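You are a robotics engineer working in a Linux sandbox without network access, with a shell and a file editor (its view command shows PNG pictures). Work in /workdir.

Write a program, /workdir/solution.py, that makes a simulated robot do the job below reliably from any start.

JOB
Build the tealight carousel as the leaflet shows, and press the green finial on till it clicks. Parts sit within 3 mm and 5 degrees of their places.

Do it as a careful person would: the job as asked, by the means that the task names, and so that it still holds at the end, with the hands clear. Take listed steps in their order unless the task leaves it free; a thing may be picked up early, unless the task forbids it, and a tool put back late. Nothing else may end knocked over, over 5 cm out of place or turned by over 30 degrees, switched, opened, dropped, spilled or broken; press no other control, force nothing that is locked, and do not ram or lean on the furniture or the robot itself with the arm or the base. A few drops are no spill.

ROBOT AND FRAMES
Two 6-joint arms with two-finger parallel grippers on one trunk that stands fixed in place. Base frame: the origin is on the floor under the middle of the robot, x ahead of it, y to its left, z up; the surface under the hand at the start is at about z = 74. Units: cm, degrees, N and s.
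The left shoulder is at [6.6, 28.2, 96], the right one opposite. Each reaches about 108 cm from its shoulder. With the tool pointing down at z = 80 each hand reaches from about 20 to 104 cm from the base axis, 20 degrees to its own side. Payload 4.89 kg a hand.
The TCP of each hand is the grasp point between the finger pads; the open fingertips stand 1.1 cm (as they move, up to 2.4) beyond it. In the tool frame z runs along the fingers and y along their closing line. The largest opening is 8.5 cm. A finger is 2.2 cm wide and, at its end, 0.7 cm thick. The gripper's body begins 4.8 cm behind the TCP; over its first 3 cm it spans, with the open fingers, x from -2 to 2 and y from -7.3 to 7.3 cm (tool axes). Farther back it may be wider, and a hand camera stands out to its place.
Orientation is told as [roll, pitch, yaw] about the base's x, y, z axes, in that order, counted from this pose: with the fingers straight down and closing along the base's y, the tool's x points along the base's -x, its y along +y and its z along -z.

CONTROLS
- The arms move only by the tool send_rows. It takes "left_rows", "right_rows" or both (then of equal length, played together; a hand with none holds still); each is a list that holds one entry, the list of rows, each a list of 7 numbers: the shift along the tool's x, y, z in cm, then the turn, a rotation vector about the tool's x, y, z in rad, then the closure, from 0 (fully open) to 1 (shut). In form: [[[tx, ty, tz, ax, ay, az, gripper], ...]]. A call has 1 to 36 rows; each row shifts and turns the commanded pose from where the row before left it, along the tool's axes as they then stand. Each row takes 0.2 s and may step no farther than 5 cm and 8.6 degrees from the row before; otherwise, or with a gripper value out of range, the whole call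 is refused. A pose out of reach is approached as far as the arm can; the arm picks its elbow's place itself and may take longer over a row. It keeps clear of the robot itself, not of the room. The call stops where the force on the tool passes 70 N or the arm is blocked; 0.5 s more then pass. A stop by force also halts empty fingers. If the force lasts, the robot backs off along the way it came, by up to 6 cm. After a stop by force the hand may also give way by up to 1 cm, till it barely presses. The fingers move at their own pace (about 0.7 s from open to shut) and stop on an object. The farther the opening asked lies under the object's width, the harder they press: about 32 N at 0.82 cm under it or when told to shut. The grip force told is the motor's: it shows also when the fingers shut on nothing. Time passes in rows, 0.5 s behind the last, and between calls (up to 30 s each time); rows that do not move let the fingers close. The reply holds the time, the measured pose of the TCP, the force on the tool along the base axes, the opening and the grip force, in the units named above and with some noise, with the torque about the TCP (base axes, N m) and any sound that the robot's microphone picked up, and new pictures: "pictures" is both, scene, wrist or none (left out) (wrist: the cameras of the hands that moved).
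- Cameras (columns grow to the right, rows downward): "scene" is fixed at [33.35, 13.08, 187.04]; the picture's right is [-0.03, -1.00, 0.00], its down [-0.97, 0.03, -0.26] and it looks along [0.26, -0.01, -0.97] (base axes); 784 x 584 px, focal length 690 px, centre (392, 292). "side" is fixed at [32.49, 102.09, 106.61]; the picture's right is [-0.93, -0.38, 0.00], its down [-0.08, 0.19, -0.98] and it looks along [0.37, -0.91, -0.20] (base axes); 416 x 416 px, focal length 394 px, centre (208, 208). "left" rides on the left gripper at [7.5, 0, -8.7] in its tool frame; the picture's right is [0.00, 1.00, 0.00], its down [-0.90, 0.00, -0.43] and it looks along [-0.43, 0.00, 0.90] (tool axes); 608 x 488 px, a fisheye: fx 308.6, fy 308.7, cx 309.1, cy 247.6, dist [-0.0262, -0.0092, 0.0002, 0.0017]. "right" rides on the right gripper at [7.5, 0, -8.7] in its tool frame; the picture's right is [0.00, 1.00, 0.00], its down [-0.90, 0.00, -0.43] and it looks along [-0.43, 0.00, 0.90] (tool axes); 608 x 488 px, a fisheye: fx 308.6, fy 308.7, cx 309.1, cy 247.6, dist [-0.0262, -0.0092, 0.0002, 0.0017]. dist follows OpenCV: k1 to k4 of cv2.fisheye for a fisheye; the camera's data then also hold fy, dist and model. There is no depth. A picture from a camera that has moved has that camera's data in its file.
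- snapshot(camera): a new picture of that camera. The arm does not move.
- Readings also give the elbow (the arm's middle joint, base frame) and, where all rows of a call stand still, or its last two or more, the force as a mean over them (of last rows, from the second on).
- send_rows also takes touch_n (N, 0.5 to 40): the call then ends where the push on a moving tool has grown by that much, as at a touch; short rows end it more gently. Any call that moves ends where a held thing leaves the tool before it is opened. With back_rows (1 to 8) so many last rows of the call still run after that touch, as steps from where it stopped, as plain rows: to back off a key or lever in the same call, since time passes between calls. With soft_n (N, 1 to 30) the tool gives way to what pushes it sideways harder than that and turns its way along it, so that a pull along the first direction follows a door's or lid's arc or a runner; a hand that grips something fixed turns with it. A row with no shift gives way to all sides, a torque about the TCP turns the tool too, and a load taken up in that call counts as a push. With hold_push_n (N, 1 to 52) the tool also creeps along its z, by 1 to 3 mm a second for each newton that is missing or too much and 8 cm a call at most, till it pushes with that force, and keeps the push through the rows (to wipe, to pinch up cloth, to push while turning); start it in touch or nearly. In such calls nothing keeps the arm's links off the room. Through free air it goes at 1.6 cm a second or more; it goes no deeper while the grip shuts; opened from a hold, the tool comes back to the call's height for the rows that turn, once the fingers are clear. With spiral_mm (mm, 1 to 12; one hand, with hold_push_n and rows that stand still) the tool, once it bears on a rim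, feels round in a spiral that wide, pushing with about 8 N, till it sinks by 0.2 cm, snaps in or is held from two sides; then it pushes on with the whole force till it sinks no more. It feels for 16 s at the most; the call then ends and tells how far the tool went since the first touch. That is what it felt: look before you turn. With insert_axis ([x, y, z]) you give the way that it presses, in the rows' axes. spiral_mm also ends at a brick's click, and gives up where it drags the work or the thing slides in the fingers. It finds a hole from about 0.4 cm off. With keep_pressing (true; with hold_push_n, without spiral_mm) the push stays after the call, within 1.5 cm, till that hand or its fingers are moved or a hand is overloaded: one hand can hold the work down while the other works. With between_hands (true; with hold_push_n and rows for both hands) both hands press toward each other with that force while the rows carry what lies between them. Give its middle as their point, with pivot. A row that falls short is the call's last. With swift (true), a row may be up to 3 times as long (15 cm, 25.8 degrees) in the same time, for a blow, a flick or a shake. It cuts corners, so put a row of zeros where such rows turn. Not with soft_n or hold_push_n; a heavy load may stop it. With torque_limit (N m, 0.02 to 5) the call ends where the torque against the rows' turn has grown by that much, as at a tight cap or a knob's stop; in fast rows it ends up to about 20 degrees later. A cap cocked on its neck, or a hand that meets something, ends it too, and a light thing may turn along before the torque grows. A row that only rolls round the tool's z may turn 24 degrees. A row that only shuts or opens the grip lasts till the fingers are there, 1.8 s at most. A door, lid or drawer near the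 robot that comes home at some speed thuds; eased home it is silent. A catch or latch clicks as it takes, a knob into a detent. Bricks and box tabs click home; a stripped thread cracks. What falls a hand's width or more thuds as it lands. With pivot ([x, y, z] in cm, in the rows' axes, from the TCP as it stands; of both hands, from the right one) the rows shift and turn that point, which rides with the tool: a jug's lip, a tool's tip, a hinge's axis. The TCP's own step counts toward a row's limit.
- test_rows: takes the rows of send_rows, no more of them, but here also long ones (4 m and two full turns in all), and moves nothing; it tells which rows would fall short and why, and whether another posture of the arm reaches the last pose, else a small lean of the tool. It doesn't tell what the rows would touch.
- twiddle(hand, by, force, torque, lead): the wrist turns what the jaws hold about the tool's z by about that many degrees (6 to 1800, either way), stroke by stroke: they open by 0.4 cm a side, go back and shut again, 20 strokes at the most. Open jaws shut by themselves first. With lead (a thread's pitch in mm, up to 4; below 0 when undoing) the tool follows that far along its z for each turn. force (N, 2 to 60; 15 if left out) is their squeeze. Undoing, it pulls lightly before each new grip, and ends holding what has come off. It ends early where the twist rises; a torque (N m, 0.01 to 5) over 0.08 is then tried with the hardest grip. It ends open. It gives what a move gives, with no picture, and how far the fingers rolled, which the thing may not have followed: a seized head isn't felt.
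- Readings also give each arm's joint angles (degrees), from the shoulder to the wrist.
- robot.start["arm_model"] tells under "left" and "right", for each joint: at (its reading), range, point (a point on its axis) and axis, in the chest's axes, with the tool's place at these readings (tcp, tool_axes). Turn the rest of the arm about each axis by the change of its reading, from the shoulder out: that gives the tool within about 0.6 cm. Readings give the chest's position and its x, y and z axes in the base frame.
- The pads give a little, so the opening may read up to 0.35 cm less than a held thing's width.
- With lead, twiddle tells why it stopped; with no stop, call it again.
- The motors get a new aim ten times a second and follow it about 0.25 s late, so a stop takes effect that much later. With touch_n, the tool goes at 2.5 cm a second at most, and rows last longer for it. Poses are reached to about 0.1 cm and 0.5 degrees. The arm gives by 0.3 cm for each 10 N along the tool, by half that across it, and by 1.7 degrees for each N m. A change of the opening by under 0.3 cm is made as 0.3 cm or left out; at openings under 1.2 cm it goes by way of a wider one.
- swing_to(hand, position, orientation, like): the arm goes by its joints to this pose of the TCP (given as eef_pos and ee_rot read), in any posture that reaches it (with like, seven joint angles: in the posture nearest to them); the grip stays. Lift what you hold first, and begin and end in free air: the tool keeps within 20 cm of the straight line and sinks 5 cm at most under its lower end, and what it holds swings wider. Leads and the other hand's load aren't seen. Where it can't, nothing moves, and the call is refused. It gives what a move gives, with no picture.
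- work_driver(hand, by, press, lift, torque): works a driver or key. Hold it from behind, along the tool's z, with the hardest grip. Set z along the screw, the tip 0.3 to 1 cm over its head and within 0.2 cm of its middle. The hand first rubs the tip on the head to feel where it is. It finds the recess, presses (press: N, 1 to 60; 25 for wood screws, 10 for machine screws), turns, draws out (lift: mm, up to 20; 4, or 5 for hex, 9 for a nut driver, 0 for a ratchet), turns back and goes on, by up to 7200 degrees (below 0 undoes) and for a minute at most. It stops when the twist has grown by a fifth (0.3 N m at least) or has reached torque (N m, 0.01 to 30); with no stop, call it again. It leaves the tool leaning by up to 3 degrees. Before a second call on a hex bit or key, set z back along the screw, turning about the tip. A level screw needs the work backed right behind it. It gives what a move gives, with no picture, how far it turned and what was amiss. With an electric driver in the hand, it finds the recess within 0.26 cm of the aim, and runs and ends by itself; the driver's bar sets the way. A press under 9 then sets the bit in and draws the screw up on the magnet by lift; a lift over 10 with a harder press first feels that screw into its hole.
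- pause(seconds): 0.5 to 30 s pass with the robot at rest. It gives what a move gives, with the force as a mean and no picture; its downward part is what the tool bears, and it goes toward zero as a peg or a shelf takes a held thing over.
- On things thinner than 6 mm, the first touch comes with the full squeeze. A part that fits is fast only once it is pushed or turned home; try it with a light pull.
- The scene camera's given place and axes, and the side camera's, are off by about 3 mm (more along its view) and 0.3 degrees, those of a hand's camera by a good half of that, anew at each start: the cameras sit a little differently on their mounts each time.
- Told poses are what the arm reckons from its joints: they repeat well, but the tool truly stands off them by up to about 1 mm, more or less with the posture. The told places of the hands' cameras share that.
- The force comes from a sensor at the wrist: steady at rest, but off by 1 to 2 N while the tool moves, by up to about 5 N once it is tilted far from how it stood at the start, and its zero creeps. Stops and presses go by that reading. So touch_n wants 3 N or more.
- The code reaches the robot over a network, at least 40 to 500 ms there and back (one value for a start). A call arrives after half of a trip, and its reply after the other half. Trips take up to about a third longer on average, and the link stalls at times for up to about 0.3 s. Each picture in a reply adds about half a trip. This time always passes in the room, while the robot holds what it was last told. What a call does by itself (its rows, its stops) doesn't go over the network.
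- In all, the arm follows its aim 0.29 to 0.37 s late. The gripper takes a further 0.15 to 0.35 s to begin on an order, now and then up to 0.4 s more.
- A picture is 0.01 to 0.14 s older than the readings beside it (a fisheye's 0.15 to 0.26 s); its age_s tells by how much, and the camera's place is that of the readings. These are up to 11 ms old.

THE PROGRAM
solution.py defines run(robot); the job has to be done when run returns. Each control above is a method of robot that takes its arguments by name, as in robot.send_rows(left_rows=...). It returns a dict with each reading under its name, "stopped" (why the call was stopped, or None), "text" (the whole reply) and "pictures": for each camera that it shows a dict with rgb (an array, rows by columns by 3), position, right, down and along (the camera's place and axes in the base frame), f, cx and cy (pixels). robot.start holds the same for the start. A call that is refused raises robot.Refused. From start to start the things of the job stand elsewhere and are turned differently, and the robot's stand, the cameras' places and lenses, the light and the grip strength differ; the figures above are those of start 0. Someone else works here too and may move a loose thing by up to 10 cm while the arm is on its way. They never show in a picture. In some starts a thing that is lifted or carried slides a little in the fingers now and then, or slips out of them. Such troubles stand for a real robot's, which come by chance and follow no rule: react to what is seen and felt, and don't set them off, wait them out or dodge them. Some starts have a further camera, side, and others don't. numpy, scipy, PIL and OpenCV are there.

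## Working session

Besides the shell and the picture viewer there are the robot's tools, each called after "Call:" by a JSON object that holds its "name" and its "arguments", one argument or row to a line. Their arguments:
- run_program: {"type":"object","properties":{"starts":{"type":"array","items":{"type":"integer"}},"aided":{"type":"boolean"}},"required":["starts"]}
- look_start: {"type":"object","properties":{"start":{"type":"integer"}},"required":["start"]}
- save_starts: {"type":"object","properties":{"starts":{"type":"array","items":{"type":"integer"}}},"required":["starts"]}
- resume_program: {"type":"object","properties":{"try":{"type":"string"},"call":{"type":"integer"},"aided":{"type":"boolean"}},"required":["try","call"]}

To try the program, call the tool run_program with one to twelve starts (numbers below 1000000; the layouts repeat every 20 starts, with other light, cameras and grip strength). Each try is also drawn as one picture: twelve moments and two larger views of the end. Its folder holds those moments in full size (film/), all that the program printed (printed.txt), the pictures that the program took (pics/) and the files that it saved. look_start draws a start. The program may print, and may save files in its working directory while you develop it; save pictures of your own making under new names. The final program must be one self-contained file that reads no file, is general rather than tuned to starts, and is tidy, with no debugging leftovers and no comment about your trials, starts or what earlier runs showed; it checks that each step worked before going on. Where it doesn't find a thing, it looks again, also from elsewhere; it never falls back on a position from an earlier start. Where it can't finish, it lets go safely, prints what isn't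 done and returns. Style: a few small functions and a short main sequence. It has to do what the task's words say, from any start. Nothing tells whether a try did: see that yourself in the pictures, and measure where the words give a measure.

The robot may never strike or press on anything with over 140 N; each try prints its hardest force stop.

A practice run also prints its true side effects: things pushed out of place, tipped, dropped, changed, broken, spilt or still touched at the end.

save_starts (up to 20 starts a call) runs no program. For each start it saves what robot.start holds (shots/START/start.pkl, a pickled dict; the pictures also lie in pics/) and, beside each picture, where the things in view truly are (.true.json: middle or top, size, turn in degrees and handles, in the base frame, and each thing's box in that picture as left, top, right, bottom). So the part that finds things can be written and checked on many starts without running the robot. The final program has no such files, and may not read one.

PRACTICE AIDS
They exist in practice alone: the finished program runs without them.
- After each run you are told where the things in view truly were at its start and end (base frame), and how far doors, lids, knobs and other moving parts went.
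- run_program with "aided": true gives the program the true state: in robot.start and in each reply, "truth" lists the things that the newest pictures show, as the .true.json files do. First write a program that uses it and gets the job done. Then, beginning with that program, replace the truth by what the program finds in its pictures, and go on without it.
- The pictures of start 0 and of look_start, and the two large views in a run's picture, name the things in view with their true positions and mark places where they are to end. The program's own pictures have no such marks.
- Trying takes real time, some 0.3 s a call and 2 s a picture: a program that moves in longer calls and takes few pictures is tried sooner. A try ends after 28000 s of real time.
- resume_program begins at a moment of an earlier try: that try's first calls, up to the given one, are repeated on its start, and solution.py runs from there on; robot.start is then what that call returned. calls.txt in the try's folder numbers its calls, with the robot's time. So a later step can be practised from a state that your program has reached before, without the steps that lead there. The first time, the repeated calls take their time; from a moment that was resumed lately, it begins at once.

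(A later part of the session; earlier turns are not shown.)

```bash
cd /workdir/dev && cat p8_job.py
```

```text
from p7_plan import *
from dbg import log


# ---------------------------------------------------------------- moving and looking

def travel(cell, hand, goal):
    hand.go(between(hand.tool, goal, 1.0) if near(hand.tool, goal, 1.5, 6) else plan_route(cell, hand, goal))


def park(cell, *hands):
    for hand in hands:
        if not hand.held and not near(hand.tool, home(hand.side), 2, 20):
            travel(cell, hand, home(hand.side))


def look_at(cell, point, distance, sights=(Z,), screens=()):
    plan = plan_view(cell, point, distance, np.array(sights), screens)
    if not plan.hand:
        raise Trouble("no hand gets a view")
    park(cell, cell.other(plan.hand))
    plan.hand.opening = OPEN
    travel(cell, plan.hand, plan.pose)
    return cell.look(plan.hand)


def try_look(cell, *aim):
    """A list with the view that look_at gives, or an empty one if no hand gets there."""
    try:
        return [look_at(cell, *aim)]
    except Trouble:
        log("noview", None, *cell.hands)
        return []


def sights_of(thing):
    """From where a thing is best seen. Only one end, seen aslant, tells which way up a mast or a tealight is."""
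    if thing.kind not in (MAST, TEALIGHT):
        return [Z]
    axis = thing.pose[:3, 2]
    return circle(1, 1.8, 12) if abs(axis[2]) > 0.5 else [Z + axis, Z - axis]


def locate(cell, thing, distance=11.0):
    """Finds a thing from close by, looking from two sides if it does not simply rest on the table."""
    kind = thing.kind
    others = [other for other in cell.things if not other.stands_on(thing) and other.kind is not LEAFLET]
    views = try_look(cell, thing.middle, distance, sights_of(thing), others)
    if not views:
        return False
    seats = [seat for seat in cell.seats(kind) if norm(apply(seat, kind.shape.middle) - thing.middle) < 3]
    fit = identify(views, kind, resting_poses(kind, thing.middle, others) + seats, 3, others)
    log("locate", views[0], fit, kind)
    if kind in STEPS and fit.score < (0.65 if kind is MAST else 0.75) + 0.05 * min(thing.tries, 3):
        aside = [sight for sight in circle(1, 1.1, 12) if angle(sight, views[0].eye - thing.middle) > 35]
        views += try_look(cell, thing.middle, distance, aside, others)
    if len(views) == 2:
        seated = [Fit(score - 0.1, T) for score, T in judge_seats(views, kind, seats, others)]
        fit = best([find_tumbled(views, kind, thing.middle, others), *seated])
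        log("seats", None, [round(f.score, 2) for f in seated])
        log("tumbled", views, fit, kind)
    if fit.score < (0.5 if kind in STEPS else 0.6):
        return False
    cell.relocate(thing, turned_like(kind, right_way_up(views, kind, fit.pose, others), thing.pose))
    log("wick" if kind is TEALIGHT else "peg", None, by_wick.log, round(thing.pose[2, 2], 1)) if kind in (TEALIGHT, VANE) else 0
    measure_neighbours(cell, views, thing)
    return True


def measure_neighbours(cell, views, thing):
    """Refines the poses of the loose things that a hand has to pass on its way to this one."""
    for other in cell.loose():
        if other.kind is not LEAFLET and 0 < norm(other.middle - thing.middle) < other.kind.shape.radius + 11:
            fit = judge(views, other.kind, other.pose, pose(other.middle), (0.5, 0.5, 0.04, 0.5, 0.5, 3),
                        cell.without(other), (10, 7, 4, 3, 2))
            if fit.score > 0.65:
                cell.relocate(other, fit.pose)


def turned_like(kind, T, before):
    """Of the poses that look like T, the one nearest to the pose before."""
    if kind not in SYMMETRY or min(T[2, 2], before[2, 2]) < 0.9:
        return T
    return T @ turn(Z, heading(before) - heading(T) - wrap(heading(before) - heading(T), SYMMETRY[kind]))


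def survey(cell):
    """Checks the loose things in the fixed camera's picture, and searches it for those that have moved."""
    def moved():
        return [thing for thing in cell.loose() if not still_there(view, thing, cell.without(thing))]

    view = cell.overview()
    if len(cell.things) == sum(STOCK.values()) and not moved():
        return
    park(cell, *cell.hands)
    view, base = cell.overview(), cell.find(BASE)
    gone = moved()
    if not base:
        cell.wall, cell.cloth = find_wall(view), np.vstack([cell.cloth, find_cloth(view)])
    log("moved", None, [(thing.kind.name, thing.middle.round(1)) for thing in gone])
    cell.things = cell.without(*gone)
    for kind, count in STOCK.items():
        earlier = [thing for thing in gone if thing.kind is kind]
        others = [thing for thing in cell.things if not any(thing.stands_on(old) for old in earlier)]
        found = search(view, kind, count - sum(thing.kind is kind for thing in cell.things), others)
        for new in found:
            new.tries = max([old.tries for old in earlier if norm(new.middle - old.middle) < 5], default=0)
        cell.things += found + earlier[len(found):]
        if kind is BASE and earlier and found:
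            cell.things[-1] = base
            cell.relocate(base, turned_like(BASE, found[0].pose, base.pose))
    log("survey", view, cell.things)
    if not cell.find(BASE):
        raise Trouble("the base is not in sight")
    if base in (None, *gone):
        seen = cell.find(BASE).middle
        if locate(cell, cell.find(BASE), 14) and not base:
            cell.scene_error = pose(cell.find(BASE).middle - seen)
            for thing in cell.without(cell.find(BASE)):
                thing.pose = cell.scene_error @ thing.pose


def sightings(cell, kind):
    """Where loose parts of a kind seem to be: in the fixed camera's pictures, then in a hand's, all over the table."""
    for _ in range(3):
        survey(cell)
        loose = [thing for thing in cell.loose() if thing.kind is kind]
        yield from sorted(loose, key=lambda thing: 50 * thing.tries + norm(thing.middle - cell.find(BASE).middle))[:1]
    spots = box(range(34, 95, 18), range(-40, 60, 22), [TABLE])
    for spot in spots[np.argsort(norm(spots - cell.find(BASE).middle))]:
        for view in try_look(cell, spot, 16):
            for part in search(view, kind, 1, cell.things):
                cell.things.append(part)
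                yield part


def seek(cell, kind):
    for part in sightings(cell, kind):
        cell.lost = None if locate(cell, part) else kind
        if not cell.lost:
            return part
        cell.things.remove(part)
        cell.vary(0.4)
    raise Trouble(f"no loose {kind.name} is in sight")


def measure(cell, view, thing, sideways, height, tilt):
    """Refines the pose of a thing that is where it is thought to be, with so much doubt, unless it is hidden."""
    def refined(poses):
        doubt = (sideways, sideways, height, tilt, tilt, spin)
        return best(judge([view], kind, T, pose(T[:3, 3]), doubt, others) for T in poses)

    kind, others = thing.kind, cell.without(thing)
    spin = 3 if kind is not HUB else 8 if len(cell.built(VANE)) < 6 else 0.1  # Only open holes show the hub's turn.
    if len(view.outline(kind.shape, thing.pose, others)[0]) < 40:
        return
    fit = refined(thing.pose @ turn(Z, yaw) for yaw in ((0, -2, 2) if kind is BASE else [0]))
    if fit.score < 0.72:
        poses = [thing.pose @ turn(Z, yaw) for yaw in (range(-24, 25, 6) if kind in SYMMETRY and spin > 1 else [0])]
        other = refined(guess.pose for guess in match(view, view.evidence(kind, others), kind.marks, poses, 1.5))
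        fit = other if other.score > fit.score + 0.05 else fit
    log("measure", view, fit, thing.kind, thing.pose)
    if fit.score < 0.5:
        raise Trouble(f"the {kind.name} is not where it was")
    cell.relocate(thing, fit.pose)


def check_seating(cell, view, part, height, tilt):
    """Makes sure that a part sits in a seat. Where the view leaves doubt, a closer look decides."""
    part.host, seat = None, part.pose
    with contextlib.suppress(Trouble):
        measure(cell, view, part, 0.1, height, tilt)
        if cell.settle(part):
            return
    cell.relocate(part, seat)
    if not (locate(cell, part) and cell.settle(part)):
        raise Trouble(f"the {part.kind.name} does not sit right")


def measure_held(cell, views, hand):
    part, others = hand.held, cell.without(hand.held)
    fit = find_grip(views, hand, others)
    log("held", views, fit, part.kind, part.pose, hand.tool)
    if fit.score < 0.45:
        raise Trouble(f"the {part.kind.name} does not show in the fingers")
    hand.hold(part, right_way_up(views, part.kind, fit.pose, others), hand.width)
    log("wick" if part.kind is TEALIGHT else "peg", None, by_wick.log, round(part.pose[2, 2], 1)) if part.kind in (TEALIGHT, VANE) else 0


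def look_from_beside(cell, hand, host):
    """The other hand's view of a held part, if it gets one, brought into line with the host under that part."""
    views = try_look(cell, hand.held.pose[:3, 3], 9, [side * hand.tool[:3, 1] + 0.7 * Z for side in (1, -1)])
    for view in views:
        fit = refine([view], *host.figure, pose(host.middle), (0.12, 0.12, 0.12, 0.01, 0.01, 0.01), cell.without(host))
        log("side", view, fit, host.kind, host.pose)
        if fit.score > 0.5:
            view.camera = host.pose @ inv(fit.pose) @ view.camera
    return views


# ---------------------------------------------------------------- handling

def push_out(cell, part):
    """Pushes a part away from what hems it in, if there is a way."""
    for start, way in pushes(cell, part):
        _, hand, _, tool = plan_poking(cell, part, start, way)
        if hand:
            park(cell, cell.other(hand))
            hand.opening = 0
            travel(cell, hand, shift(z=3) @ tool)
            log("push", None, hand, way.round(1), round(angle(tool[:3, 2], -Z)))
            if hand.feel(tool, 0.3):
                hand.feel(pose(way) @ tool, 0.4)
            log("pushed", None, hand, (hand.tool - tool)[:3, 3].round(1))
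            return hand.move(shift(z=3) @ hand.tool, 0.6)


def pick(cell, part, lift=4.0):
    part.tries += 1
    _, hand, grip, _ = plan = plan_pick(cell, part)
    if not hand:
        push_out(cell, part)
        raise Trouble(f"the {part.kind.name} could not be gripped where it lay")
    log("pick", None, plan)
    park(cell, cell.other(hand))
    hand.opening = min(grip.width + grip.spare, OPEN)
    travel(cell, hand, part.pose @ grip.tool @ shift(z=-HOVER))
    measure(cell, cell.look(hand), part, 0.5, 0.03, 0.3)
    take(hand, part, grip)
    hand.move(shift(z=lift) @ hand.tool, 0.6)
    return hand


def take(hand, part, grip):
    """Closes in on a part from just behind its grip, feeling the way, and shuts the fingers on it."""
    goal = part.pose @ grip.tool
    hand.move(goal @ shift(z=-HOVER + 1), 1.0)
    arrived = hand.feel(goal, 0.4) or norm(hand.tool[:3, 3] - goal[:3, 3]) < 0.3
    if not (arrived and hand.squeeze(part.kind, grip.width)):
        log("missed", None, hand)
        hand.set_opening(grip.width + grip.spare)
        hand.move(hand.tool @ shift(z=-HOVER), 1.0)
        raise Trouble(f"the {hand.name} hand did not get hold of the {part.kind.name}")
    log("taken", None, hand, goal)
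    hand.hold(part, hand.tool @ inv(grip.tool), grip.width)


def let_go(hand, retreat):
    hand.held = None
    hand.set_opening(max(hand.width + RELEASE, 1.4))
    hand.move(retreat, 0.8)


def hand_over(cell, giver, plan):
    """Passes the part on, unless it has slid so far that the hands would meet."""
    part, taker = giver.held, plan.hand
    park(cell, taker)
    travel(cell, giver, plan.pose @ inv(giver.grip))
    view = cell.look(giver)
    taker.opening = min(plan.grip.width + plan.grip.spare, OPEN)
    travel(cell, taker, part.pose @ plan.grip.tool @ shift(z=-HOVER))
    measure_held(cell, [view, cell.look(taker)], giver)
    tools = backed(part.pose @ plan.grip.tool, 0, 1.5, 3.5)
    free = clearance(obstacles(cell, part, [giver]), tools, taker.opening).min() > -0.1
    if free and near(taker.tool, tools[-1], 10, 60) and strain(taker, tools[None]) < np.inf:
        take(taker, part, plan.grip)
        let_go(giver, giver.tool @ shift(z=-HOVER))
        park(cell, giver)


def lower(hand):
    """Lowers the held part till it rests on something, and lets go."""
    height = apply(hand.held.pose, hand.held.kind.shape.corners)[:, 2].min() - TABLE
    hand.feel(shift(z=0.05 - height) @ hand.tool, 0.25)
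    log("down", None, hand)
    let_go(hand, shift(z=HOVER) @ hand.tool)


def set_down(cell, hand):
    park(cell, cell.other(hand))
    plan = plan_setting_down(cell, obstacles(cell, hand.held), hand, hand.actual_grip())
    if not plan.hand:
        raise Trouble(f"there is no room to set the {hand.held.kind.name} down")
    travel(cell, hand, shift(z=3) @ plan.pose @ inv(hand.grip))
    lower(hand)


def take_off(cell, part):
    """Takes a built part off and lays it out. If what it sits in comes along, both are put back."""
    host, part.host, lift = part.host, None, STEPS[part.kind].depth + 0.3
    hand = pick(cell, part, lift)
    try:
        measure(cell, cell.look(hand), host, 0.1, 0.03, 0.3)
    except Trouble:
        hand.feel(shift(z=-lift) @ hand.tool, 0.2)
        let_go(hand, shift(z=HOVER) @ hand.tool)
        part.host = host
        raise
    hand.move(shift(z=2) @ hand.tool, 0.6)
    set_down(cell, hand)


def under_rotor(cell, part):
    return norm((part.middle - cell.find(BASE).middle)[:2]) < 17.5 and part.tries < 5


def uncover(cell, part):
    """Lays out a part that lies under the rotor. If it is out of reach again, what is built is taken off for it."""
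    tops = cell.built(VANE) + cell.built(TEALIGHT) + cell.built(MAST) * (not cell.built(SPINDLE))
    for top in sorted(tops, key=lambda top: (top.kind is not VANE, norm((top.middle - part.middle)[:2]))):
        if not part.tries or plan_pick(cell, part).hand:
            break
        take_off(cell, top)
    set_down(cell, pick(cell, part))


def line_up(cell, hand):
    """Brings the held part over its seat and returns that seat, or None if the grip does not suit any.

    The host is measured from a little aside, where the part hides nothing, and again from just above.
    """
    part, step = hand.held, STEPS[hand.held.kind]
    host, seat, around = cell.find(step.host), None, obstacles(cell, hand.held)
    for height, aside in ((3.5, 4.5), (1.5, 0)):
        seat = plan_placing(cell, around, hand, part.kind, hand.actual_grip(), seat).pose
        if seat is None:
            return None
        over = seat @ shift(z=step.depth + height) @ inv(hand.grip)
        tools = np.array([pose(-share * aside * unit(over[:3, 0] * (1, 1, 0))) @ over for share in (1, 0.6, 0.3)])
        free = (clearance(around, tools, hand.width, hand.side) > 0.5) & (strain(hand, tools[:, None]) < np.inf)
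        travel(cell, hand, [*tools[free], over][0])
        view = cell.look(hand)
        measure(cell, view, cell.find(BASE), 0.3, 0.03, 0.05)
        if host.kind is not BASE:
            measure(cell, view, host, 0.1, 0.03, 0.3)
        around = obstacles(cell, part)
    measure_held(cell, [view, *look_from_beside(cell, hand, host)], hand)
    park(cell, cell.other(hand))
    return plan_placing(cell, around, hand, part.kind, hand.actual_grip(), seat).pose


def square_rotor(cell, hand):
    """Turns the hub by the vane in it till it stands to the rings as in the leaflet; returns that turn."""
    hub = cell.find(HUB)
    drift = wrap(heading(hub.pose) - heading(cell.find(BASE).pose), 30)
    change = hub.pose @ turn(Z, -drift) @ inv(hub.pose)
    hand.move(change @ hand.tool, 0.2)
    cell.relocate(hub, change @ hub.pose)
    return change


def put_in(cell, hand):
    """Lowers the held part into its seat and lets go, unless it stops short; tells whether it is in."""
    part, step = hand.held, STEPS[hand.held.kind]
    park(cell, cell.other(hand))
    seat = line_up(cell, hand)
    if seat is None:
        return False

    def tool_at(height):
        return seat @ shift(z=height) @ inv(hand.grip)

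    travel(cell, hand, tool_at(step.depth + 1))
    hand.move(tool_at(step.depth + 0.35), 0.1)
    if hand.feel(tool_at(max(step.depth - 0.5, 0)), 0.08):
        hand.feel(tool_at(-0.5), 0.2)
    log("in", None, hand, inv(seat) @ part.pose)
    if (inv(seat) @ part.pose)[2, 3] > step.slack:
        hand.move(tool_at(step.depth + 2), 0.5)
        hand.whim += 0.3
        return False
    if part.kind is VANE:
        seat = square_rotor(cell, hand) @ seat
    let_go(hand, shift(z=HOVER) @ hand.tool)
    part.pose = seat
    check_seating(cell, cell.look(hand), part, 0.1, 1)
    log("seated", None, inv(seat) @ part.pose)
    return True


def install(cell, kind):
    """One go at one part: it is picked up, passed on or laid out anew as need be, and put in."""
    log("install", None, kind.name, len(cell.built(kind)))
    for _ in range(7):
        hand = next((hand for hand in cell.hands if hand.held), None)
        if not hand:
            part = seek(cell, kind)
            if cell.settle(part):  # A vane that has fallen into its hole may have jammed short of home.
                return press(cell, part, 1.2, 10) if kind is VANE else None
            if under_rotor(cell, part) and not plan_pick(cell, part).hand:
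                return uncover(cell, part)
            hand = pick(cell, part)
        around, grip = obstacles(cell, hand.held), hand.actual_grip()
        if grip.final and plan_placing(cell, around, hand, kind, grip).hand:
            if put_in(cell, hand):
                return
            continue
        plan = plan_handover(cell, around, hand, kind, grip, placing_costs(cell, around, kind))
        log("handover", None, plan)
        if plan.cost < SETTING_DOWN + 1:
            hand_over(cell, hand, plan)
        else:
            set_down(cell, hand)
    raise Trouble(f"no good grip on the {kind.name}")


def press(cell, part, top, force):
    """Presses straight down on a part's top with the shut fingertips, till it clicks or bears so much force."""
    _, hand, _, tool = plan_poking(cell, part, apply(part.pose, top * Z), -0.2 * Z)
    if not hand:
        raise Trouble(f"no hand reaches the {part.kind.name}'s top")
    park(cell, cell.other(hand))
    hand.opening = 0
    travel(cell, hand, shift(z=3) @ tool)
    hand.move(shift(z=1.6) @ tool, 0.4)
    idle = hand.force[2]
    hand.feel(shift(z=-0.6) @ tool, 0.1)
    down = 0.2 * unit(-Z - tool[2, 2] * tool[:3, 2])  # The arm gives twice as much along the tool as across it.
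    for steps in range(1, 21):
        hand.follow([pose(down) @ hand.tool])
        log("press", None, hand, inv(tool) @ hand.tool, cell.clicked)
        if cell.clicked or hand.reply["stopped"] or hand.force[2] - idle > force:
            break
    hand.follow(between(hand.tool, pose(-steps * down) @ hand.tool, 0.4))
    hand.move(shift(z=3) @ tool, 0.6)
    log("pressed", None, hand, [h.sounds for h in cell.hands])


def click_on(cell, finial):
    """Presses the finial on, harder at each new go."""
    finial.tries += 1
    press(cell, finial, 3.4, min(18 + 8 * finial.tries, 54))
    if not cell.clicked:
        raise Trouble("the finial did not click")


def check_free_seats(cell, view, kind):
    """Notes a part that shows in a seat thought free, for a closer look. The rest of its kind are searched anew."""
    others = [thing for thing in cell.things if thing.host or thing.kind is not kind]
    fit = best(judge_seats([view], kind, cell.seats(kind), others))
    log("freeseat", None, kind.name, round(fit.score, 2))
    if fit.score > 0.58:
        cell.things = others + [Thing(kind, fit.pose)]


def inspect(cell):
    """Looks the carousel over from above; a part that is not in its place counts as loose again."""
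    parts = [part for kind in STEPS for part in cell.built(kind)]
    if not parts:
        return
    view = look_at(cell, np.r_[cell.find(BASE).middle[:2], parts[-1].middle[2]], 12)
    measure(cell, view, cell.find(BASE), 0.3, 0.03, 0.05)
    if vanes := cell.built(VANE):
        hub = cell.find(HUB)
        cell.relocate(hub, hub.pose @ turn(Z, find_turn(view, hub, vanes, cell.without(*vanes))))
    if kind := cell.next_kind():
        check_free_seats(cell, view, kind)
    for part in parts:
        shown = [len(view.outline(*part.figure, others)[0]) for others in (cell.without(part), ())]
        if shown[0] > 0.6 * shown[1] and not (part.kind is FINIAL and cell.clicked):
            check_seating(cell, view, part, 0.02, 0.2)


def empty_hands(cell):
    for hand in cell.hands:
        if hand.held:
            set_down(cell, hand)


# ---------------------------------------------------------------- the job

def build(cell):
    """Takes stock of what is done, and does the rest in the leaflet's order."""
    survey(cell)
    empty_hands(cell)
    inspect(cell)
    while kind := cell.next_kind():
        if kind is VANE and cell.find(FINIAL) in cell.loose() and under_rotor(cell, cell.find(FINIAL)):
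            uncover(cell, seek(cell, FINIAL))
        else:
            install(cell, kind)
        for hand in cell.hands:
            hand.whim = 0.0
    if not cell.clicked:
        click_on(cell, cell.find(FINIAL))
    inspect(cell)


def withdraw(cell):
    try:
        empty_hands(cell)
    finally:
        for hand in cell.hands:
            if hand.held:
                lower(hand)
    park(cell, *cell.hands)


def persist(cell, work, tries):
    """Takes the work up again after each trouble, till there have been so many with no part put in between."""
    failures = Counter()
    while max(failures.values(), default=0) < tries:
        try:
            return work(cell)
        except Exception as trouble:
            import traceback; isinstance(trouble, (Trouble, cell.robot.Refused)) or print(traceback.format_exc()[-300:])  # DEBUG
            print(f"Trouble: {trouble}.")
            log("TROUBLE", None, trouble, *cell.hands)
            failures[sum(thing.host is not None for thing in cell.things)] += 1
            cell.vary(0.4)


def run(robot):
    cell = Cell(robot)
    persist(cell, build, 10)
    persist(cell, withdraw, 4)
    undone = [f"{left} x {kind.name}" for kind in STEPS if (left := STOCK[kind] - len(cell.built(kind)))]
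    undone += ["the finial's click"] * (not cell.clicked)
    print("Not done: " + ", ".join(undone) if undone else "The carousel is built, and the finial has clicked on.")
```

```bash
cd /workdir/dev && cat p3_parts.py; cat t53.py; cat t54.py; cat t53.out
```

```text
from p2_robot import *


# ---------------------------------------------------------------- the parts and how to hold them

# The tool's pose on the part, the part's width there, a cost, whether the part can be put in so, and how much wider
# the fingers stand on their way to it.
Grip = namedtuple("Grip", "tool width cost final spare", defaults=[1.4])
TILTS = (0, 10, -10, 20, -20, 30, -30, 45, -45)


def pinch(centre, across, toward, width):
    """The tool's pose that puts the middle of the pads' ends at centre, with the fingers pointing toward."""
    return pose(centre - toward * (fingertip(width) - 1.07), np.c_[np.cross(across, toward), across, toward])


def from_above(width, x, floor, flips=(1,), backs=(0,), tilts=TILTS):
    """Grips that a part can be put in with: the pads stay above floor, whatever their tilt."""
    grips = []
    for tilt, flip, back in itertools.product(tilts, flips, backs):
        sin, cos = np.sin(np.radians(tilt)), np.cos(np.radians(tilt))
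        centre = np.array([x + back * np.sign(tilt), 0, floor + 0.4 + 0.675 * (abs(sin) + cos)])
        cost = (tilt / 35) ** 2 + back + (tilt < 0) * 0.1 + (flip < 0)
        if back == 0 or abs(tilt) > 25:
            grips.append(Grip(pinch(centre, flip * Y, -sin * X - cos * Z, width), width, cost, True))
    return grips


def fan(width, centre, across, side, tilts, back, cost=0.0):
    """Grips to pick a part up with and pass it on: from one side, tilted about the closing line."""
    tools = [pinch(centre + back * side, flip * across, -apply(turn(across, tilt), side), width)
             for tilt in tilts for flip in (1, -1)]
    return [Grip(tool, width, cost, False) for tool in tools]


def round_grips(width, floor, waist, waist_width, backs=(0, 0.7)):
    passing = [fan(waist_width, waist * Z, Y, X, range(-30, 91, 15), back, back) for back in backs]
    return from_above(width, 0, floor, backs=backs) + sum(passing, [])


def overturn(height):
    return shift(z=height) @ turn(X, 180)


def disc_grips(width, height, floor):
    """Grips on a short, wide part: from its top, from its bottom, from the side and by its faces."""
    upended = [grip._replace(tool=overturn(height) @ grip.tool, final=False) for grip in from_above(width, 0, 0.5)]
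    spare = spare_grips(width, height, (0.3, height - 0.3))
    return round_grips(width, floor, height / 2, width, (0,)) + upended + spare


def spare_grips(width, length, heights):
    """Grips for a round part that lies close beside something: from end to end, and across it at these heights."""
    ends = [fan(length, length / 2 * Z + aside * Y, Z, X, [0], 0.4, 1) for aside in (0, 0.5, -0.5)]
    return sum(ends + [fan(width, height * Z, Y, X, range(-45, 46, 15), back, 1.5)
                       for height in heights for back in (0.4, 0.7)], [])


def vane_grips():
    grips = from_above(0.78, 1.6, 0.3, flips=(1, -1), tilts=TILTS[:7])
    width, normal = BLADE[:3, 1], BLADE[:3, 2]
    for side in (1, -1):
        for x, back, cost in ((7.5, 1.4, 0.0), (6.7, 1.3, 0.2), (8.8, 1.4, 0.3)):
            grips += fan(0.2, x * X + 0.6 * Z, side * normal, side * width, range(-60, 31, 15), back, cost)
        for back in (0.6, 0.85, 1.1):
            grips += fan(0.8, -1.6 * Z, side * X, side * Y, range(-90, 31, 15), back, 2 * back)
            grips += fan(1.2, 2.1 * X + 0.6 * Z, Z, side * Y, range(-30, 31, 15), back, 2 * back)
    awkward = [fan(3.8, apply(BLADE, 8.4 * X), width, side * normal, range(-45, 46, 15), 0.6, 4) for side in (1, -1)]
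    awkward += [fan(0.8, -1.5 * Z, across, -Z, range(-75, 76, 15), 0.6, 4) for across in (X, Y)]
    return grips + [grip._replace(tool=grip.tool @ turn(X, lean)) for grip in sum(awkward, []) for lean in (0, 15, -15)]


class Kind:
    """A sort of thing: its shape, the marks on it that show its colour, and the ways it rests and is held.

    A rest is the direction that is up, with the height of the lowest point if that is off the table.
    """

    def __init__(self, name, colour, shape, rests=(Z,), grips=(), marks=None, yaws=range(0, 360, 10), turned=False):
        self.name, self.colour, self.shape, self.marks = name, colour, shape, marks or shape
        self.grips, self.turned = grips, turned
        self.spins = np.array([turn(Z, yaw) for yaw in range(0, 360 if turned else 1, 15)])
        self.rests = []
        for rest in rests:
            T = aligning(unit(np.array(rest[:3], float)), Z)
            T = shift(*-apply(T, self.marks.middle)[:2], sum(rest[3:]) - apply(T, shape.corners)[:, 2].min()) @ T
            self.rests += [turn(Z, yaw) @ T for yaw in ([0] if turned and abs(T[2, 2]) > 0.99 else yaws)]


def leaflet_drawings():
    """The larger coloured drawings on the slanted card: middle and half axes, across it and up it."""
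    ovals = [(16.5, 18.9, 3.6, 2.3), (8.3, 18.3, 3.6, 2.3), (0.2, 17.6, 3.6, 2.3), (-7.9, 17.1, 3.6, 2.3),
             (-16, 20.2, 2, 1.9), (-18.5, 26, 1.2, 1.1), (13.9, 25.6, 1.2, 0.8), (16.3, 3, 3, 1.9),
             (8.3, 3, 2.2, 1.8), (-1.9, 4, 4.2, 2.5), (-14, 6.6, 4.9, 4.8)]
    return Shape([apply(turn(Y, -60), lathe((1, 0), (1, 0.05), sides=20) * (b, a, 1) + (v, y, 0))
                  for y, v, a, b in ovals], pitch=0.6)


BLADE = shift(z=0.6) @ turn(X, 30)
RINGS = [turn(Z, 45 + 90 * k) @ shift(6.6, 0, 1.8) for k in range(4)]
HOLES = [turn(Z, 60 * k) @ shift(1.825, 0, 2.6) for k in range(6)]

RIMS = Shape([apply(ring, lathe((2.28, 0), (2.28, 0.5))) for ring in RINGS])
BASE = Kind("base", "brown", Shape(
    [lathe((9.8, 0), (9.8, 1.5), (9.5, 1.8), sides=64), lathe((1.9, 1.8), (1.9, 4)), *RIMS.solids],
    [circle(1.2, 4)] + [apply(ring, circle(2.07, 0.5)) for ring in RINGS], pitch=0.3), turned=True)
TEALIGHT = Kind("tealight", "white", Shape([lathe((1.9, 0), (1.9, 1.7))]), (Z, X, (*-Z, 0.45)),
                disc_grips(3.8, 1.7, 0.8), Shape([lathe((1.9, 1.6), (1.9, 1.7))]), turned=True)
MAST = Kind("mast", "green", Shape([lathe((1.1, 0), (1.1, 11.5))], [circle(0.48, 11.5)]), (Z, (*Z, 0.6), X),
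            round_grips(2.2, 8.3, 1.6, 2.2), turned=True)
SPINDLE = Kind("spindle", "brass", Shape([lathe((0.38, 0), (0.38, 1.8), sides=24), lathe((0.9, 1.8), (0.9, 3.2)),
                                          lathe((0.385, 3.2), (0.385, 6.8), (0.26, 7), sides=24)]),
               (Z, X, (1, 0, -0.14)), round_grips(1.8, 2.0, 0.2, 0.76) + spare_grips(0.77, 7.0, (5, 6.3)), turned=True)
HUB = Kind("hub", "red", Shape([lathe((2.9, 0), (2.9, 2.6))],
                               [circle(0.41, 2.6, 16)] + [apply(hole, square(0.41, 0)) for hole in HOLES]),
           (Z, X, -Z), disc_grips(5.8, 2.6, 0.9), turned=True)
VANE = Kind("vane", "wood", Shape(
    [box((-0.4, 3.6), (-0.39, 0.39), (0, 1.2)), np.vstack([square(0.4, 0), square(0.4, -1.74), square(0.24, -2)]),
     apply(BLADE, np.vstack([box([x], (-y, y), (-0.1, 0.1)) for x, y in ((3.3, 0.9), (8.5, 1.9), (9.6, 1.2))]))]),
    ((0.144, 1, 0), (0.144, -1, 0), (0, 0.75, -0.67), (0, 0.22, -1), (-0.2, -0.6, 0.77), (*Z, 0.8)), vane_grips())
FINIAL = Kind("finial", "green", Shape([lathe((0.89, 0), (0.89, 2.67), (0.62, 3.15), (0.39, 3.31), (0.1, 3.4))],
                                       [circle(0.45, 0, 20)[::-1]]),
              (X, Z), round_grips(1.78, 1.4, -0.1, 1.78) + spare_grips(1.78, 3.4, (1.3, 2.2)), turned=True)
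HOLDER = Kind("holder", "grey", Shape([box((-14, 14), (-2.4, 2.4), (0, 2.8))], pitch=0.4), yaws=range(0, 180, 5))
BLOCK = Kind("block", "wood", Shape([box((-5.5, 5.5), (-2.5, 2.5), (0, 2.6))], pitch=0.3), yaws=range(0, 180, 10))
LEAFLET = Kind("leaflet", "brown", Shape([np.vstack([box((0, 19), (-21, 21), [0]), box([15.3], (-21, 21), [26.5])])]),
               marks=leaflet_drawings(), yaws=range(-45, 46, 3))

# The wall with its sill, from the wall's foot; the robot's trunk; the table's right end, where other work lies.
WALL = Shape([box((0, 1), (-90, 90), (TABLE, 135)), box((-5.6, 0), (-90, 90), (90.8, 92.8))])
KEEP_OFF = Shape([box((10, 19), (-55, 55), (TABLE, 83)), box((20, 76), (-80, -48), (TABLE, 81)),
                  box((76, 100), (-80, -58), (TABLE, 96))])

SYMMETRY = {BASE: 90, HUB: 60}
STOCK = {BASE: 1, LEAFLET: 1, BLOCK: 1, HOLDER: 1, MAST: 1, HUB: 1, FINIAL: 1, TEALIGHT: 4, VANE: 6, SPINDLE: 1}

# The steps in their order: what a part is put onto, its places there, how far it goes in, and how far short of
# that it may be let go.
Step = namedtuple("Step", "host seats depth slack")
STEPS = {TEALIGHT: Step(BASE, RINGS, 0.5, 0.25), MAST: Step(BASE, [shift(z=1.8)], 2.2, 0.8),
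         SPINDLE: Step(MAST, [shift(z=9.7)], 1.8, 0.8), HUB: Step(SPINDLE, [shift(z=3.2)], 3.8, 1.3),
         VANE: Step(HUB, HOLES, 2.0, 0.8), FINIAL: Step(HUB, [shift(z=2.85)], 1.0, 0.4)}


class Thing:
    """One thing in the room. host is the thing that it has been built onto."""

    def __init__(self, kind, T):
        self.kind, self.pose, self.host, self.tries = kind, T, None, 0

    @property
    def figure(self):
        return self.kind.shape, self.pose

    @property
    def middle(self):
        return apply(self.pose, self.kind.shape.middle)

    def contains(self, points):
        local = apply(inv(self.pose), points)
        return np.any([(local @ planes[:, :3].T + planes[:, 3]).max(1) < -0.3 for planes in self.kind.shape.planes], 0)

    def stands_on(self, other):
        return self is other or self.host is not None and self.host.stands_on(other)
# parts that have come to rest against something: is there a grip, or a push?
from t43 import *
def sample2(name,seed):
    rng=np.random.default_rng(seed); kind=K[name]
    s=int(rng.integers(44,68)); run=27 if s<56 else 28
    cell=state(run,s,name,int(rng.integers(0,STOCK[kind])))
    part=next(t for t in cell.loose() if t.kind is kind)
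    other=cell.find([BASE,BASE,HOLDER,BLOCK,LEAFLET][seed%5])
    tree=obstacles(cell,part).tree
    rests=[r for r in kind.rests if apply(r,kind.shape.corners)[:,2].min()<.5]
    lying=[r for r in rests if abs(r[2,2])<.9]
    near=apply(other.pose,other.kind.shape.surface(.2)); near=near[near[:,2]<TABLE+2]; T2=cKDTree(near)
    for _ in range(300):
        a=rng.uniform(0,6.28); u=np.array([np.cos(a),np.sin(a),0])
        rs=lying if rng.random()<.8 else rests
        T=shift(*(other.middle+26*u)[:2],TABLE)@rs[int(rng.integers(len(rs)))]
        pts=apply(T,kind.shape.surface(.3))
        for _ in range(40):
            d,i=T2.query(pts); k=d.argmin()
            if d[k]<.13: break
            T=pose(-u*(d[k]-.08))@T; pts=apply(T,kind.shape.surface(.3))
        if seed%2 and abs(T[2,2])<.5 and kind.turned:   # flush
            n=unit((pts[k]-near[i[k]])*(1,1,0)); m=apply(T,kind.shape.middle)
            if other.kind is BASE: n=unit((m-other.middle)*(1,1,0))
            want=np.degrees(np.arctan2(n[1],n[0]))+(rng.choice([0,180]) if kind in (TEALIGHT,HUB) else rng.choice([90,-90]))
            T=pose(m+n*8)@turn(Z,want-np.degrees(np.arctan2(T[1,2],T[0,2])))@pose(-m)@T; pts=apply(T,kind.shape.surface(.3))
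            for _ in range(40):
                d=T2.query(pts)[0].min()
                if d<.13: break
                T=pose(-n*(d-.08))@T; pts=apply(T,kind.shape.surface(.3))
        m=apply(T,kind.shape.middle)
        if T2.query(pts)[0].min()<.2 and 32<m[0]<cell.wall-14 and -42<m[1]<55 and tree.query(pts)[0].min()>.02 and not any(o.contains(pts).any() for o in cell.without(part)): break
    else: return None,None,None
    part.pose=T
    return cell,part,other.kind.name
def job(a):
    cell,part,o=sample2(*a)
    if not cell: return
    c=plan_pick(cell,part).cost; push=None
    if c==np.inf: push=any(plan_poking(cell,part,s,w).hand for s,w in pushes(cell,part))
    return a,o,round(abs(part.pose[2,2])),c<np.inf,push,part.middle.round(0)
if __name__=='__main__':
    N=int(sys.argv[1])
    with mp.Pool(2) as P: R=[r for r in P.map(job,[(n,s) for n in sys.argv[2:] for s in range(N)],1) if r]
    G=collections.defaultdict(list)
    for a,o,up,g,p,m in R: G[a[0],o,up].append((g,p,a[1]))
    for k in sorted(G): print(k,'n',len(G[k]),'grip',sum(g for g,p,_ in G[k]),'push',sum(bool(p) for g,p,_ in G[k]),'none',[s for g,p,s in G[k] if not g and not p])
from t53 import *
for s in map(int,sys.argv[2:]):
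    cell,part,o=sample2(sys.argv[1],s); print(s,o,part.middle,part.pose[:3,2])
    for t in cell.without(part):
        d=cKDTree(apply(t.pose,t.kind.shape.surface(.3))).query(apply(part.pose,part.kind.shape.surface(.3)))[0].min()
        if d<8: print('   ',t.kind.name,t.middle,round(heading(t.pose)),round(d,1))
('spindle', 'base', 0) n 12 grip 8 push 4 none []
('spindle', 'block', 0) n 6 grip 6 push 0 none []
('spindle', 'holder', 0) n 6 grip 2 push 1 none [7, 17, 22]
('spindle', 'leaflet', 0) n 6 grip 5 push 1 none []
('finial', 'base', 0) n 12 grip 1 push 3 none [1, 5, 10, 11, 15, 21, 25, 26]
('finial', 'block', 0) n 6 grip 3 push 1 none [3, 8]
('finial', 'holder', 0) n 6 grip 4 push 0 none [17, 27]
('finial', 'leaflet', 0) n 6 grip 4 push 1 none [9]
('mast', 'base', 0) n 12 grip 3 push 5 none [0, 5, 15, 21]
('mast', 'block', 0) n 6 grip 2 push 3 none [8]
('mast', 'holder', 0) n 6 grip 3 push 0 none [12, 17, 27]
('mast', 'leaflet', 0) n 6 grip 6 push 0 none []
('vane', 'base', 0) n 5 grip 5 push 0 none []
('vane', 'base', 1) n 7 grip 6 push 1 none []
('vane', 'block', 0) n 2 grip 2 push 0 none []
('vane', 'block', 1) n 4 grip 2 push 2 none []
('vane', 'holder', 0) n 2 grip 2 push 0 none []
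('vane', 'holder', 1) n 4 grip 3 push 1 none []
('vane', 'leaflet', 0) n 3 grip 3 push 0 none []
('vane', 'leaflet', 1) n 3 grip 2 push 1 none []
```

```bash
cd /workdir/dev && cat p1_geometry.py p2_robot.py; cat t43.py
```

```text
"""Builds the tealight carousel: tealights, mast, spindle, hub, vanes and finial, in that order.

The fixed camera finds the parts and the hand cameras measure them. A part that lies on its side is
passed from one hand to the other, so that it can be put in from above. Units: cm, degrees and N.
"""
import contextlib
import functools
import itertools
from collections import Counter, namedtuple

import cv2
import numpy as np
from scipy.spatial import ConvexHull, cKDTree
from scipy.spatial.transform import Rotation

X, Y, Z = np.eye(3)
TABLE = 74.0


# ---------------------------------------------------------------- poses (4 x 4 matrices)

def pose(position=(0, 0, 0), axes=np.eye(3)):
    T = np.eye(4)
    T[:3, 3], T[:3, :3] = position, axes
    return T


def shift(x=0.0, y=0.0, z=0.0):
    return pose((x, y, z))


def twist(step):
    """The pose of a six-vector: a shift, then a rotation vector in rad."""
    return pose(step[:3], cv2.Rodrigues(np.array(step[3:6], float))[0])


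def untwist(T):
    return np.r_[T[:3, 3], Rotation.from_matrix(T[:3, :3]).as_rotvec()]


def turn(axis, degrees):
    return twist(np.r_[0, 0, 0, np.radians(degrees) * np.asarray(axis)])


def inv(T):
    return np.linalg.inv(T)


def apply(T, points):
    """The points moved by a pose, or by each pose of a stack."""
    moved = np.asarray(points, float) @ np.swapaxes(T[..., :3, :3], -1, -2)
    return moved + (T[:3, 3] if T.ndim == 2 else T[:, None, :3, 3])


def norm(v):
    return np.linalg.norm(v, axis=-1)


def dot(a, b):
    return np.sum(a * b, -1)


def unit(v):
    return v / (norm(v)[..., None] + 1e-12)


def angle(a, b):
    return np.degrees(np.arccos(np.clip(dot(unit(a), unit(b)), -1, 1)))


def heading(T):
    return np.degrees(np.arctan2(T[1, 0], T[0, 0]))


def near(A, B, distance, degrees):
    way = untwist(inv(A) @ B)
    return norm(way[:3]) < distance and np.degrees(norm(way[3:])) < degrees


def wrap(degrees, period=360.0):
    return (degrees + period / 2) % period - period / 2


def aligning(a, b):
    """The least turn that takes direction a to direction b."""
    axis = np.cross(a, b)
    return turn(unit(axis) if norm(axis) > 1e-9 else X, angle(a, b))


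def between(start, end, step):
    """Poses along the straight way from start (left out) to end."""
    way = untwist(inv(start) @ end)
    count = int(max(norm(way[:3]), np.degrees(norm(way[3:])) / 4) / step) + 1
    return [start @ twist(way * k / count) for k in range(1, count + 1)]


# ---------------------------------------------------------------- shapes

def box(x, y, z):
    return np.array(list(itertools.product(x, y, z)), float)


def circle(radius, z, sides=40):
    a = np.linspace(0, 2 * np.pi, sides, endpoint=False)
    return np.c_[radius * np.cos(a), radius * np.sin(a), np.full(sides, z)]


def lathe(*profile, sides=40):
    return np.vstack([circle(radius, z, sides) for radius, z in profile])


def square(half, z):
    return circle(half * np.sqrt(2), z, 8)[1::2]


def edge_samples(a, b, normal_1, normal_2, pitch):
    """Rows of point, tangent and the two faces' normals, along the edge from a to b."""
    count = max(1, round(norm(b - a) / pitch))
    points = a + np.outer((np.arange(count) + 0.5) / count, b - a)
    return np.hstack([points, np.tile(np.r_[unit(b - a), normal_1, normal_2], (count, 1))])


class Shape:
    """Convex solids, with the rims of holes as level outlines that run anticlockwise seen from outside."""

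    def __init__(self, solids, rims=(), pitch=0.15):
        self.solids, self.rims, self.pitch = [np.asarray(solid, float) for solid in solids], rims, pitch
        self.hulls = [ConvexHull(solid) for solid in self.solids]
        self.planes = [np.unique(hull.equations.round(5), axis=0) for hull in self.hulls]
        self.corners = np.vstack(self.solids)
        self.middle = (self.corners.min(0) + self.corners.max(0)) / 2
        self.radius = norm(self.corners - self.middle).max()

    def edges(self):
        rows = []
        for hull in self.hulls:
            for face, others in enumerate(hull.neighbors):
                for corner, other in enumerate(others):
                    normals = hull.equations[[face, other], :3]
                    if face < other and normals[0] @ normals[1] < 0.99999:
                        ends = hull.points[np.delete(hull.simplices[face], corner)]
                        rows.append(edge_samples(*ends, *normals, self.pitch))
        for rim in self.rims:
            out = unit(np.cross(rim[1] - rim[0], rim[2] - rim[1]))
            for a, b in zip(rim, np.roll(rim, -1, 0)):
                rows.append(edge_samples(a, b, out, np.cross(out, unit(b - a)), self.pitch))
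        return np.vstack(rows).reshape(-1, 4, 3)

    @functools.cache
    def surface(self, pitch):
        """Points all over the surface, about pitch apart."""
        cloud = [self.corners]
        for solid, planes in zip(self.solids, self.planes):
            ticks = [np.linspace(a, b, int((b - a) / pitch) + 2) for a, b in zip(solid.min(0), solid.max(0))]
            points = np.stack(np.meshgrid(*ticks), -1).reshape(-1, 3)
            for _ in range(3):
                height = points @ planes[:, :3].T + planes[:, 3]
                near = np.abs(height.max(1)) < pitch / 2
                points = (points - height.max(1)[:, None] * planes[height.argmax(1), :3])[near]
            cloud.append(points)
        return np.vstack(cloud)

    def hides(self, points, eye, grow=-0.02):
        """Which of the points lie in or behind this shape as seen from eye, all in its own frame."""
        hidden = np.zeros(len(points), bool)
        for planes in self.planes:
            height = points @ planes[:, :3].T + planes[:, 3] - grow
            slope = (eye - points) @ planes[:, :3].T + 1e-12
            crossing = -height / slope
            enter = np.where(slope < 0, crossing, 0).max(1)
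            hidden |= np.maximum(enter, 0) < np.where(slope > 0, crossing, 1).min(1)
        return hidden
from p1_geometry import *


# ---------------------------------------------------------------- the robot's build

SIDES = {"left": 1, "right": -1}
DOWN = pose(axes=np.diag([-1.0, 1.0, -1.0]))
CAMERA = shift(7.5, 0, -8.7) @ turn(Y, -25.47) @ turn(Z, 90)
LIMITS = np.array([(-170, 170), (-54, 112), (14, 160), (-66, 273), (18, 162), (-175, 175)])
UPPER_ARM, FOREARM, OFFSET, WRIST, TOOL = 42.5, 39.2, 13.35, 10.0, 24.2
OPEN = 8.53


def fingertip(gap):
    """How far the fingertips stand beyond the TCP."""
    return np.sqrt(5.7 ** 2 - (gap / 2 - 0.6) ** 2) - 3.29


def pads(gap, tip):
    outline = [(1.07, tip - 3.72), (1.07, tip - 0.4), (0.95, tip - 0.12), (0.67, tip)]
    return [[(a * x, b * (gap / 2 + y), z) for x, z in outline for y in (0, 0.67) for a in (1, -1)] for b in (1, -1)]


@functools.cache
def gripper(gap):
    """The shapes of the fingers, of the body and of the camera, in the tool's frame."""
    h, tip = gap / 2, fingertip(gap)
    backs = [box((-1.07, 1.07), (s * (h + 0.6), s * (h + 1.35)), (tip - 3.8, tip - 0.6)) for s in (1, -1)]
    linkage = [(h + 0.05, tip - 3.75), (h + 1.4, tip - 3.6), (h + 2.9, tip - 4.4), (6.2 + h / 4, -6.3 - 0.65 * h),
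               (4, -9.5), (0.6 + h / 10, -6)]
    body = [[(x, s * y, z) for y, z in linkage for x in (-1.95, 1.95)] for s in (1, -1)]
    body += [box((-2, 2), (-4.2, 4.2), (-7.8, -4.8)), lathe((4, -14.2), (4, -7.8), sides=12),
             box((-5.2, -2.8), (-2, 2), (-12, -8.2))]
    return Shape(pads(gap, tip) + backs), Shape(body), Shape([box((3.5, 9.8), (-1.6, 1.6), (-12.5, -8.1))])


@functools.cache
def open_pads():
    """The edges of the open finger pads that show clearly in the hand's own camera."""
    shape, eye = Shape(pads(8.51, 1.065), pitch=0.05), CAMERA[:3, 3]
    points, _, first, second = shape.edges.transpose(1, 0, 2)
    contour = (dot(eye - points, first) > 0) != (dot(eye - points, second) > 0)
    shape.edges = shape.edges[contour & ((points[:, 2] > 0.06) | (points[:, 0] < -1) & (points[:, 2] > -2.1))]
    return shape


def arm_frame(side, q1):
    """The shoulder's centre, and the level directions along and across the arm's plane."""
    a = np.radians(-side * q1)
    along, across = np.c_[np.cos(a), np.sin(a), 0 * a], np.c_[-np.sin(a), np.cos(a), 0 * a]
    return np.array([6.0, 42.0 * side, 96.0]), along, across


def joints_for(side, tools):
    """The six joint angles for each tool pose, elbow up; NaN where it is out of reach."""
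    tools = np.reshape(tools, (-1, 4, 4))
    axis, tool_x = tools[:, :3, 2], tools[:, :3, 0]
    wrist = tools[:, :3, 3] - TOOL * axis - arm_frame(side, 0.0)[0]
    with np.errstate(invalid="ignore"):
        q1 = -np.degrees(side * np.arctan2(wrist[:, 1], wrist[:, 0]) + np.arcsin(OFFSET / norm(wrist[:, :2])))
        _, along, across = arm_frame(side, q1)
        link = unit(np.cross(axis, across))
        reach, height = dot(wrist - WRIST * link, along), (wrist - WRIST * link)[:, 2]
        q3 = np.arccos((reach ** 2 + height ** 2 - UPPER_ARM ** 2 - FOREARM ** 2) / (2 * UPPER_ARM * FOREARM))
        q2 = np.arctan2(reach, height) - np.arctan2(FOREARM * np.sin(q3), UPPER_ARM + FOREARM * np.cos(q3))
        q4 = q2 + q3 - np.arctan2(-link[:, 2], dot(link, along))
        q5 = np.arccos(-side * dot(axis, across))
        q6 = -side * np.arctan2(dot(np.cross(tool_x, link), axis), -dot(link, tool_x))
    joints = np.c_[q1, np.degrees(np.c_[q2, q3, q4, q5, q6])]
    joints[~np.all((joints > LIMITS[:, 0] + 4) & (joints < LIMITS[:, 1] - 4), 1)] = np.nan
    return joints


def arm_at(side, joints):
    """For each row of joint angles: the tool's pose, and the centres of balls that fill the arm."""
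    joints = np.reshape(joints, (-1, 6))
    shoulder, along, across = arm_frame(side, joints[:, 0])
    q2, q3, q4, q5, q6 = np.radians(joints[:, 1:].T[..., None])
    inward = -side * across
    elbow = shoulder + UPPER_ARM * (along * np.sin(q2) + Z * np.cos(q2))
    forearm = elbow + FOREARM * (along * np.sin(q2 + q3) + Z * np.cos(q2 + q3))
    link = along * np.cos(q2 + q3 - q4) - Z * np.sin(q2 + q3 - q4)
    wrist = forearm + OFFSET * inward + WRIST * link
    axis = inward * np.cos(q5) + np.cross(across, link) * np.sin(q5)
    tool_x = -link * np.cos(q6) + side * np.cross(axis, link) * np.sin(q6)
    tools = np.tile(np.eye(4), (len(joints), 1, 1))
    tools[:, :3] = np.stack([tool_x, np.cross(axis, tool_x), axis, wrist + TOOL * axis], -1)
    limbs = [(shoulder + 13.8 * inward, elbow + 13.8 * inward, 8), (elbow + 15 * inward, elbow - inward, 4),
             (elbow, forearm, 9), (forearm - 2 * inward, forearm + OFFSET * inward, 4),
             (wrist - 12.5 * link, wrist, 4), (wrist - 2.5 * axis, wrist + 8 * axis, 4)]
    balls = [a + (b - a) * share for a, b, count in limbs for share in np.linspace(0, 1, count)]
    return tools, np.stack(balls, 1)


BALL_RADII = np.repeat((7.0, 5.5, 4.8), (12, 9, 12))
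# share of dropped poses that plan_pick reaches
from ld import *
import sys,re,time,collections,multiprocessing as mp
def state(run,s,kind,count):
    d=f'/workdir/runs/{run:03d}_start{s}'
    L=open(d+'/log.txt').read().split('\n')
    i=next(i for i,l in enumerate(L) if re.match(rf'\d+ install {kind} {count}',l))
    n=next(int(l.split()[0]) for l in L[i:] if re.match(rf'\d+ locate {kind}',l))
    cell=load(run,s,n)[0]
    for h in cell.hands: h.tool=home(h.side); h.joints=joints_for(h.side,h.tool)[0]; h.held=None; h.gap=h.opening=OPEN
    return cell
def sample(name,seed,rmax=26):
    rng=np.random.default_rng(seed); kind=K[name]
    s=int(rng.integers(44,68)); run=27 if s<56 else 28
    cell=state(run,s,name,int(rng.integers(0,STOCK[kind])))
    part=next(t for t in cell.loose() if t.kind is kind); base=cell.find(BASE)
    tree=obstacles(cell,part).tree
    rests=[r for r in kind.rests if apply(r,kind.shape.corners)[:,2].min()<.5]
    while True:
        r,a=rng.uniform(9,rmax),rng.uniform(0,6.28)
        p=base.middle[:2]+r*np.array([np.cos(a),np.sin(a)])
        if p[0]>cell.wall-12 or p[0]<32: continue
        k=int(rng.integers(len(rests))); T=shift(*p,TABLE)@rests[k]
        pts=apply(T,kind.shape.surface(.3))
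        if tree.query(pts)[0].min()>.3 and not any(o.contains(pts).any() for o in cell.without(part)) and norm(pts[:,:2]-base.middle[:2]).min()>9.8: break
    part.pose=T
    return cell,part,r
def job(a):
    name,seed=a; cell,part,r=sample(name,seed)
    t=time.time(); plan=plan_pick(cell,part)
    return name,seed,round(r,1),tuple(np.round(part.pose[2,:3],1) if not part.kind.turned else [round(part.pose[2,2],1)]),len(cell.built(part.kind)),plan.cost,time.time()-t
if __name__=='__main__':
    names=sys.argv[2:]; N=int(sys.argv[1])
    with mp.Pool(4) as P: R=P.map(job,[(n,s) for n in names for s in range(N)],1)
    pickle.dump(R,open('t43.pkl','wb'))
    G=collections.defaultdict(list)
    for name,seed,r,rest,k,c,t in R: G[name,tuple(map(float,rest)),r<17].append(c<np.inf)
    for k in sorted(G): print(k,sum(G[k]),'/',len(G[k]))
    print('time',np.mean([r[-1] for r in R]),max(r[-1] for r in R))
```

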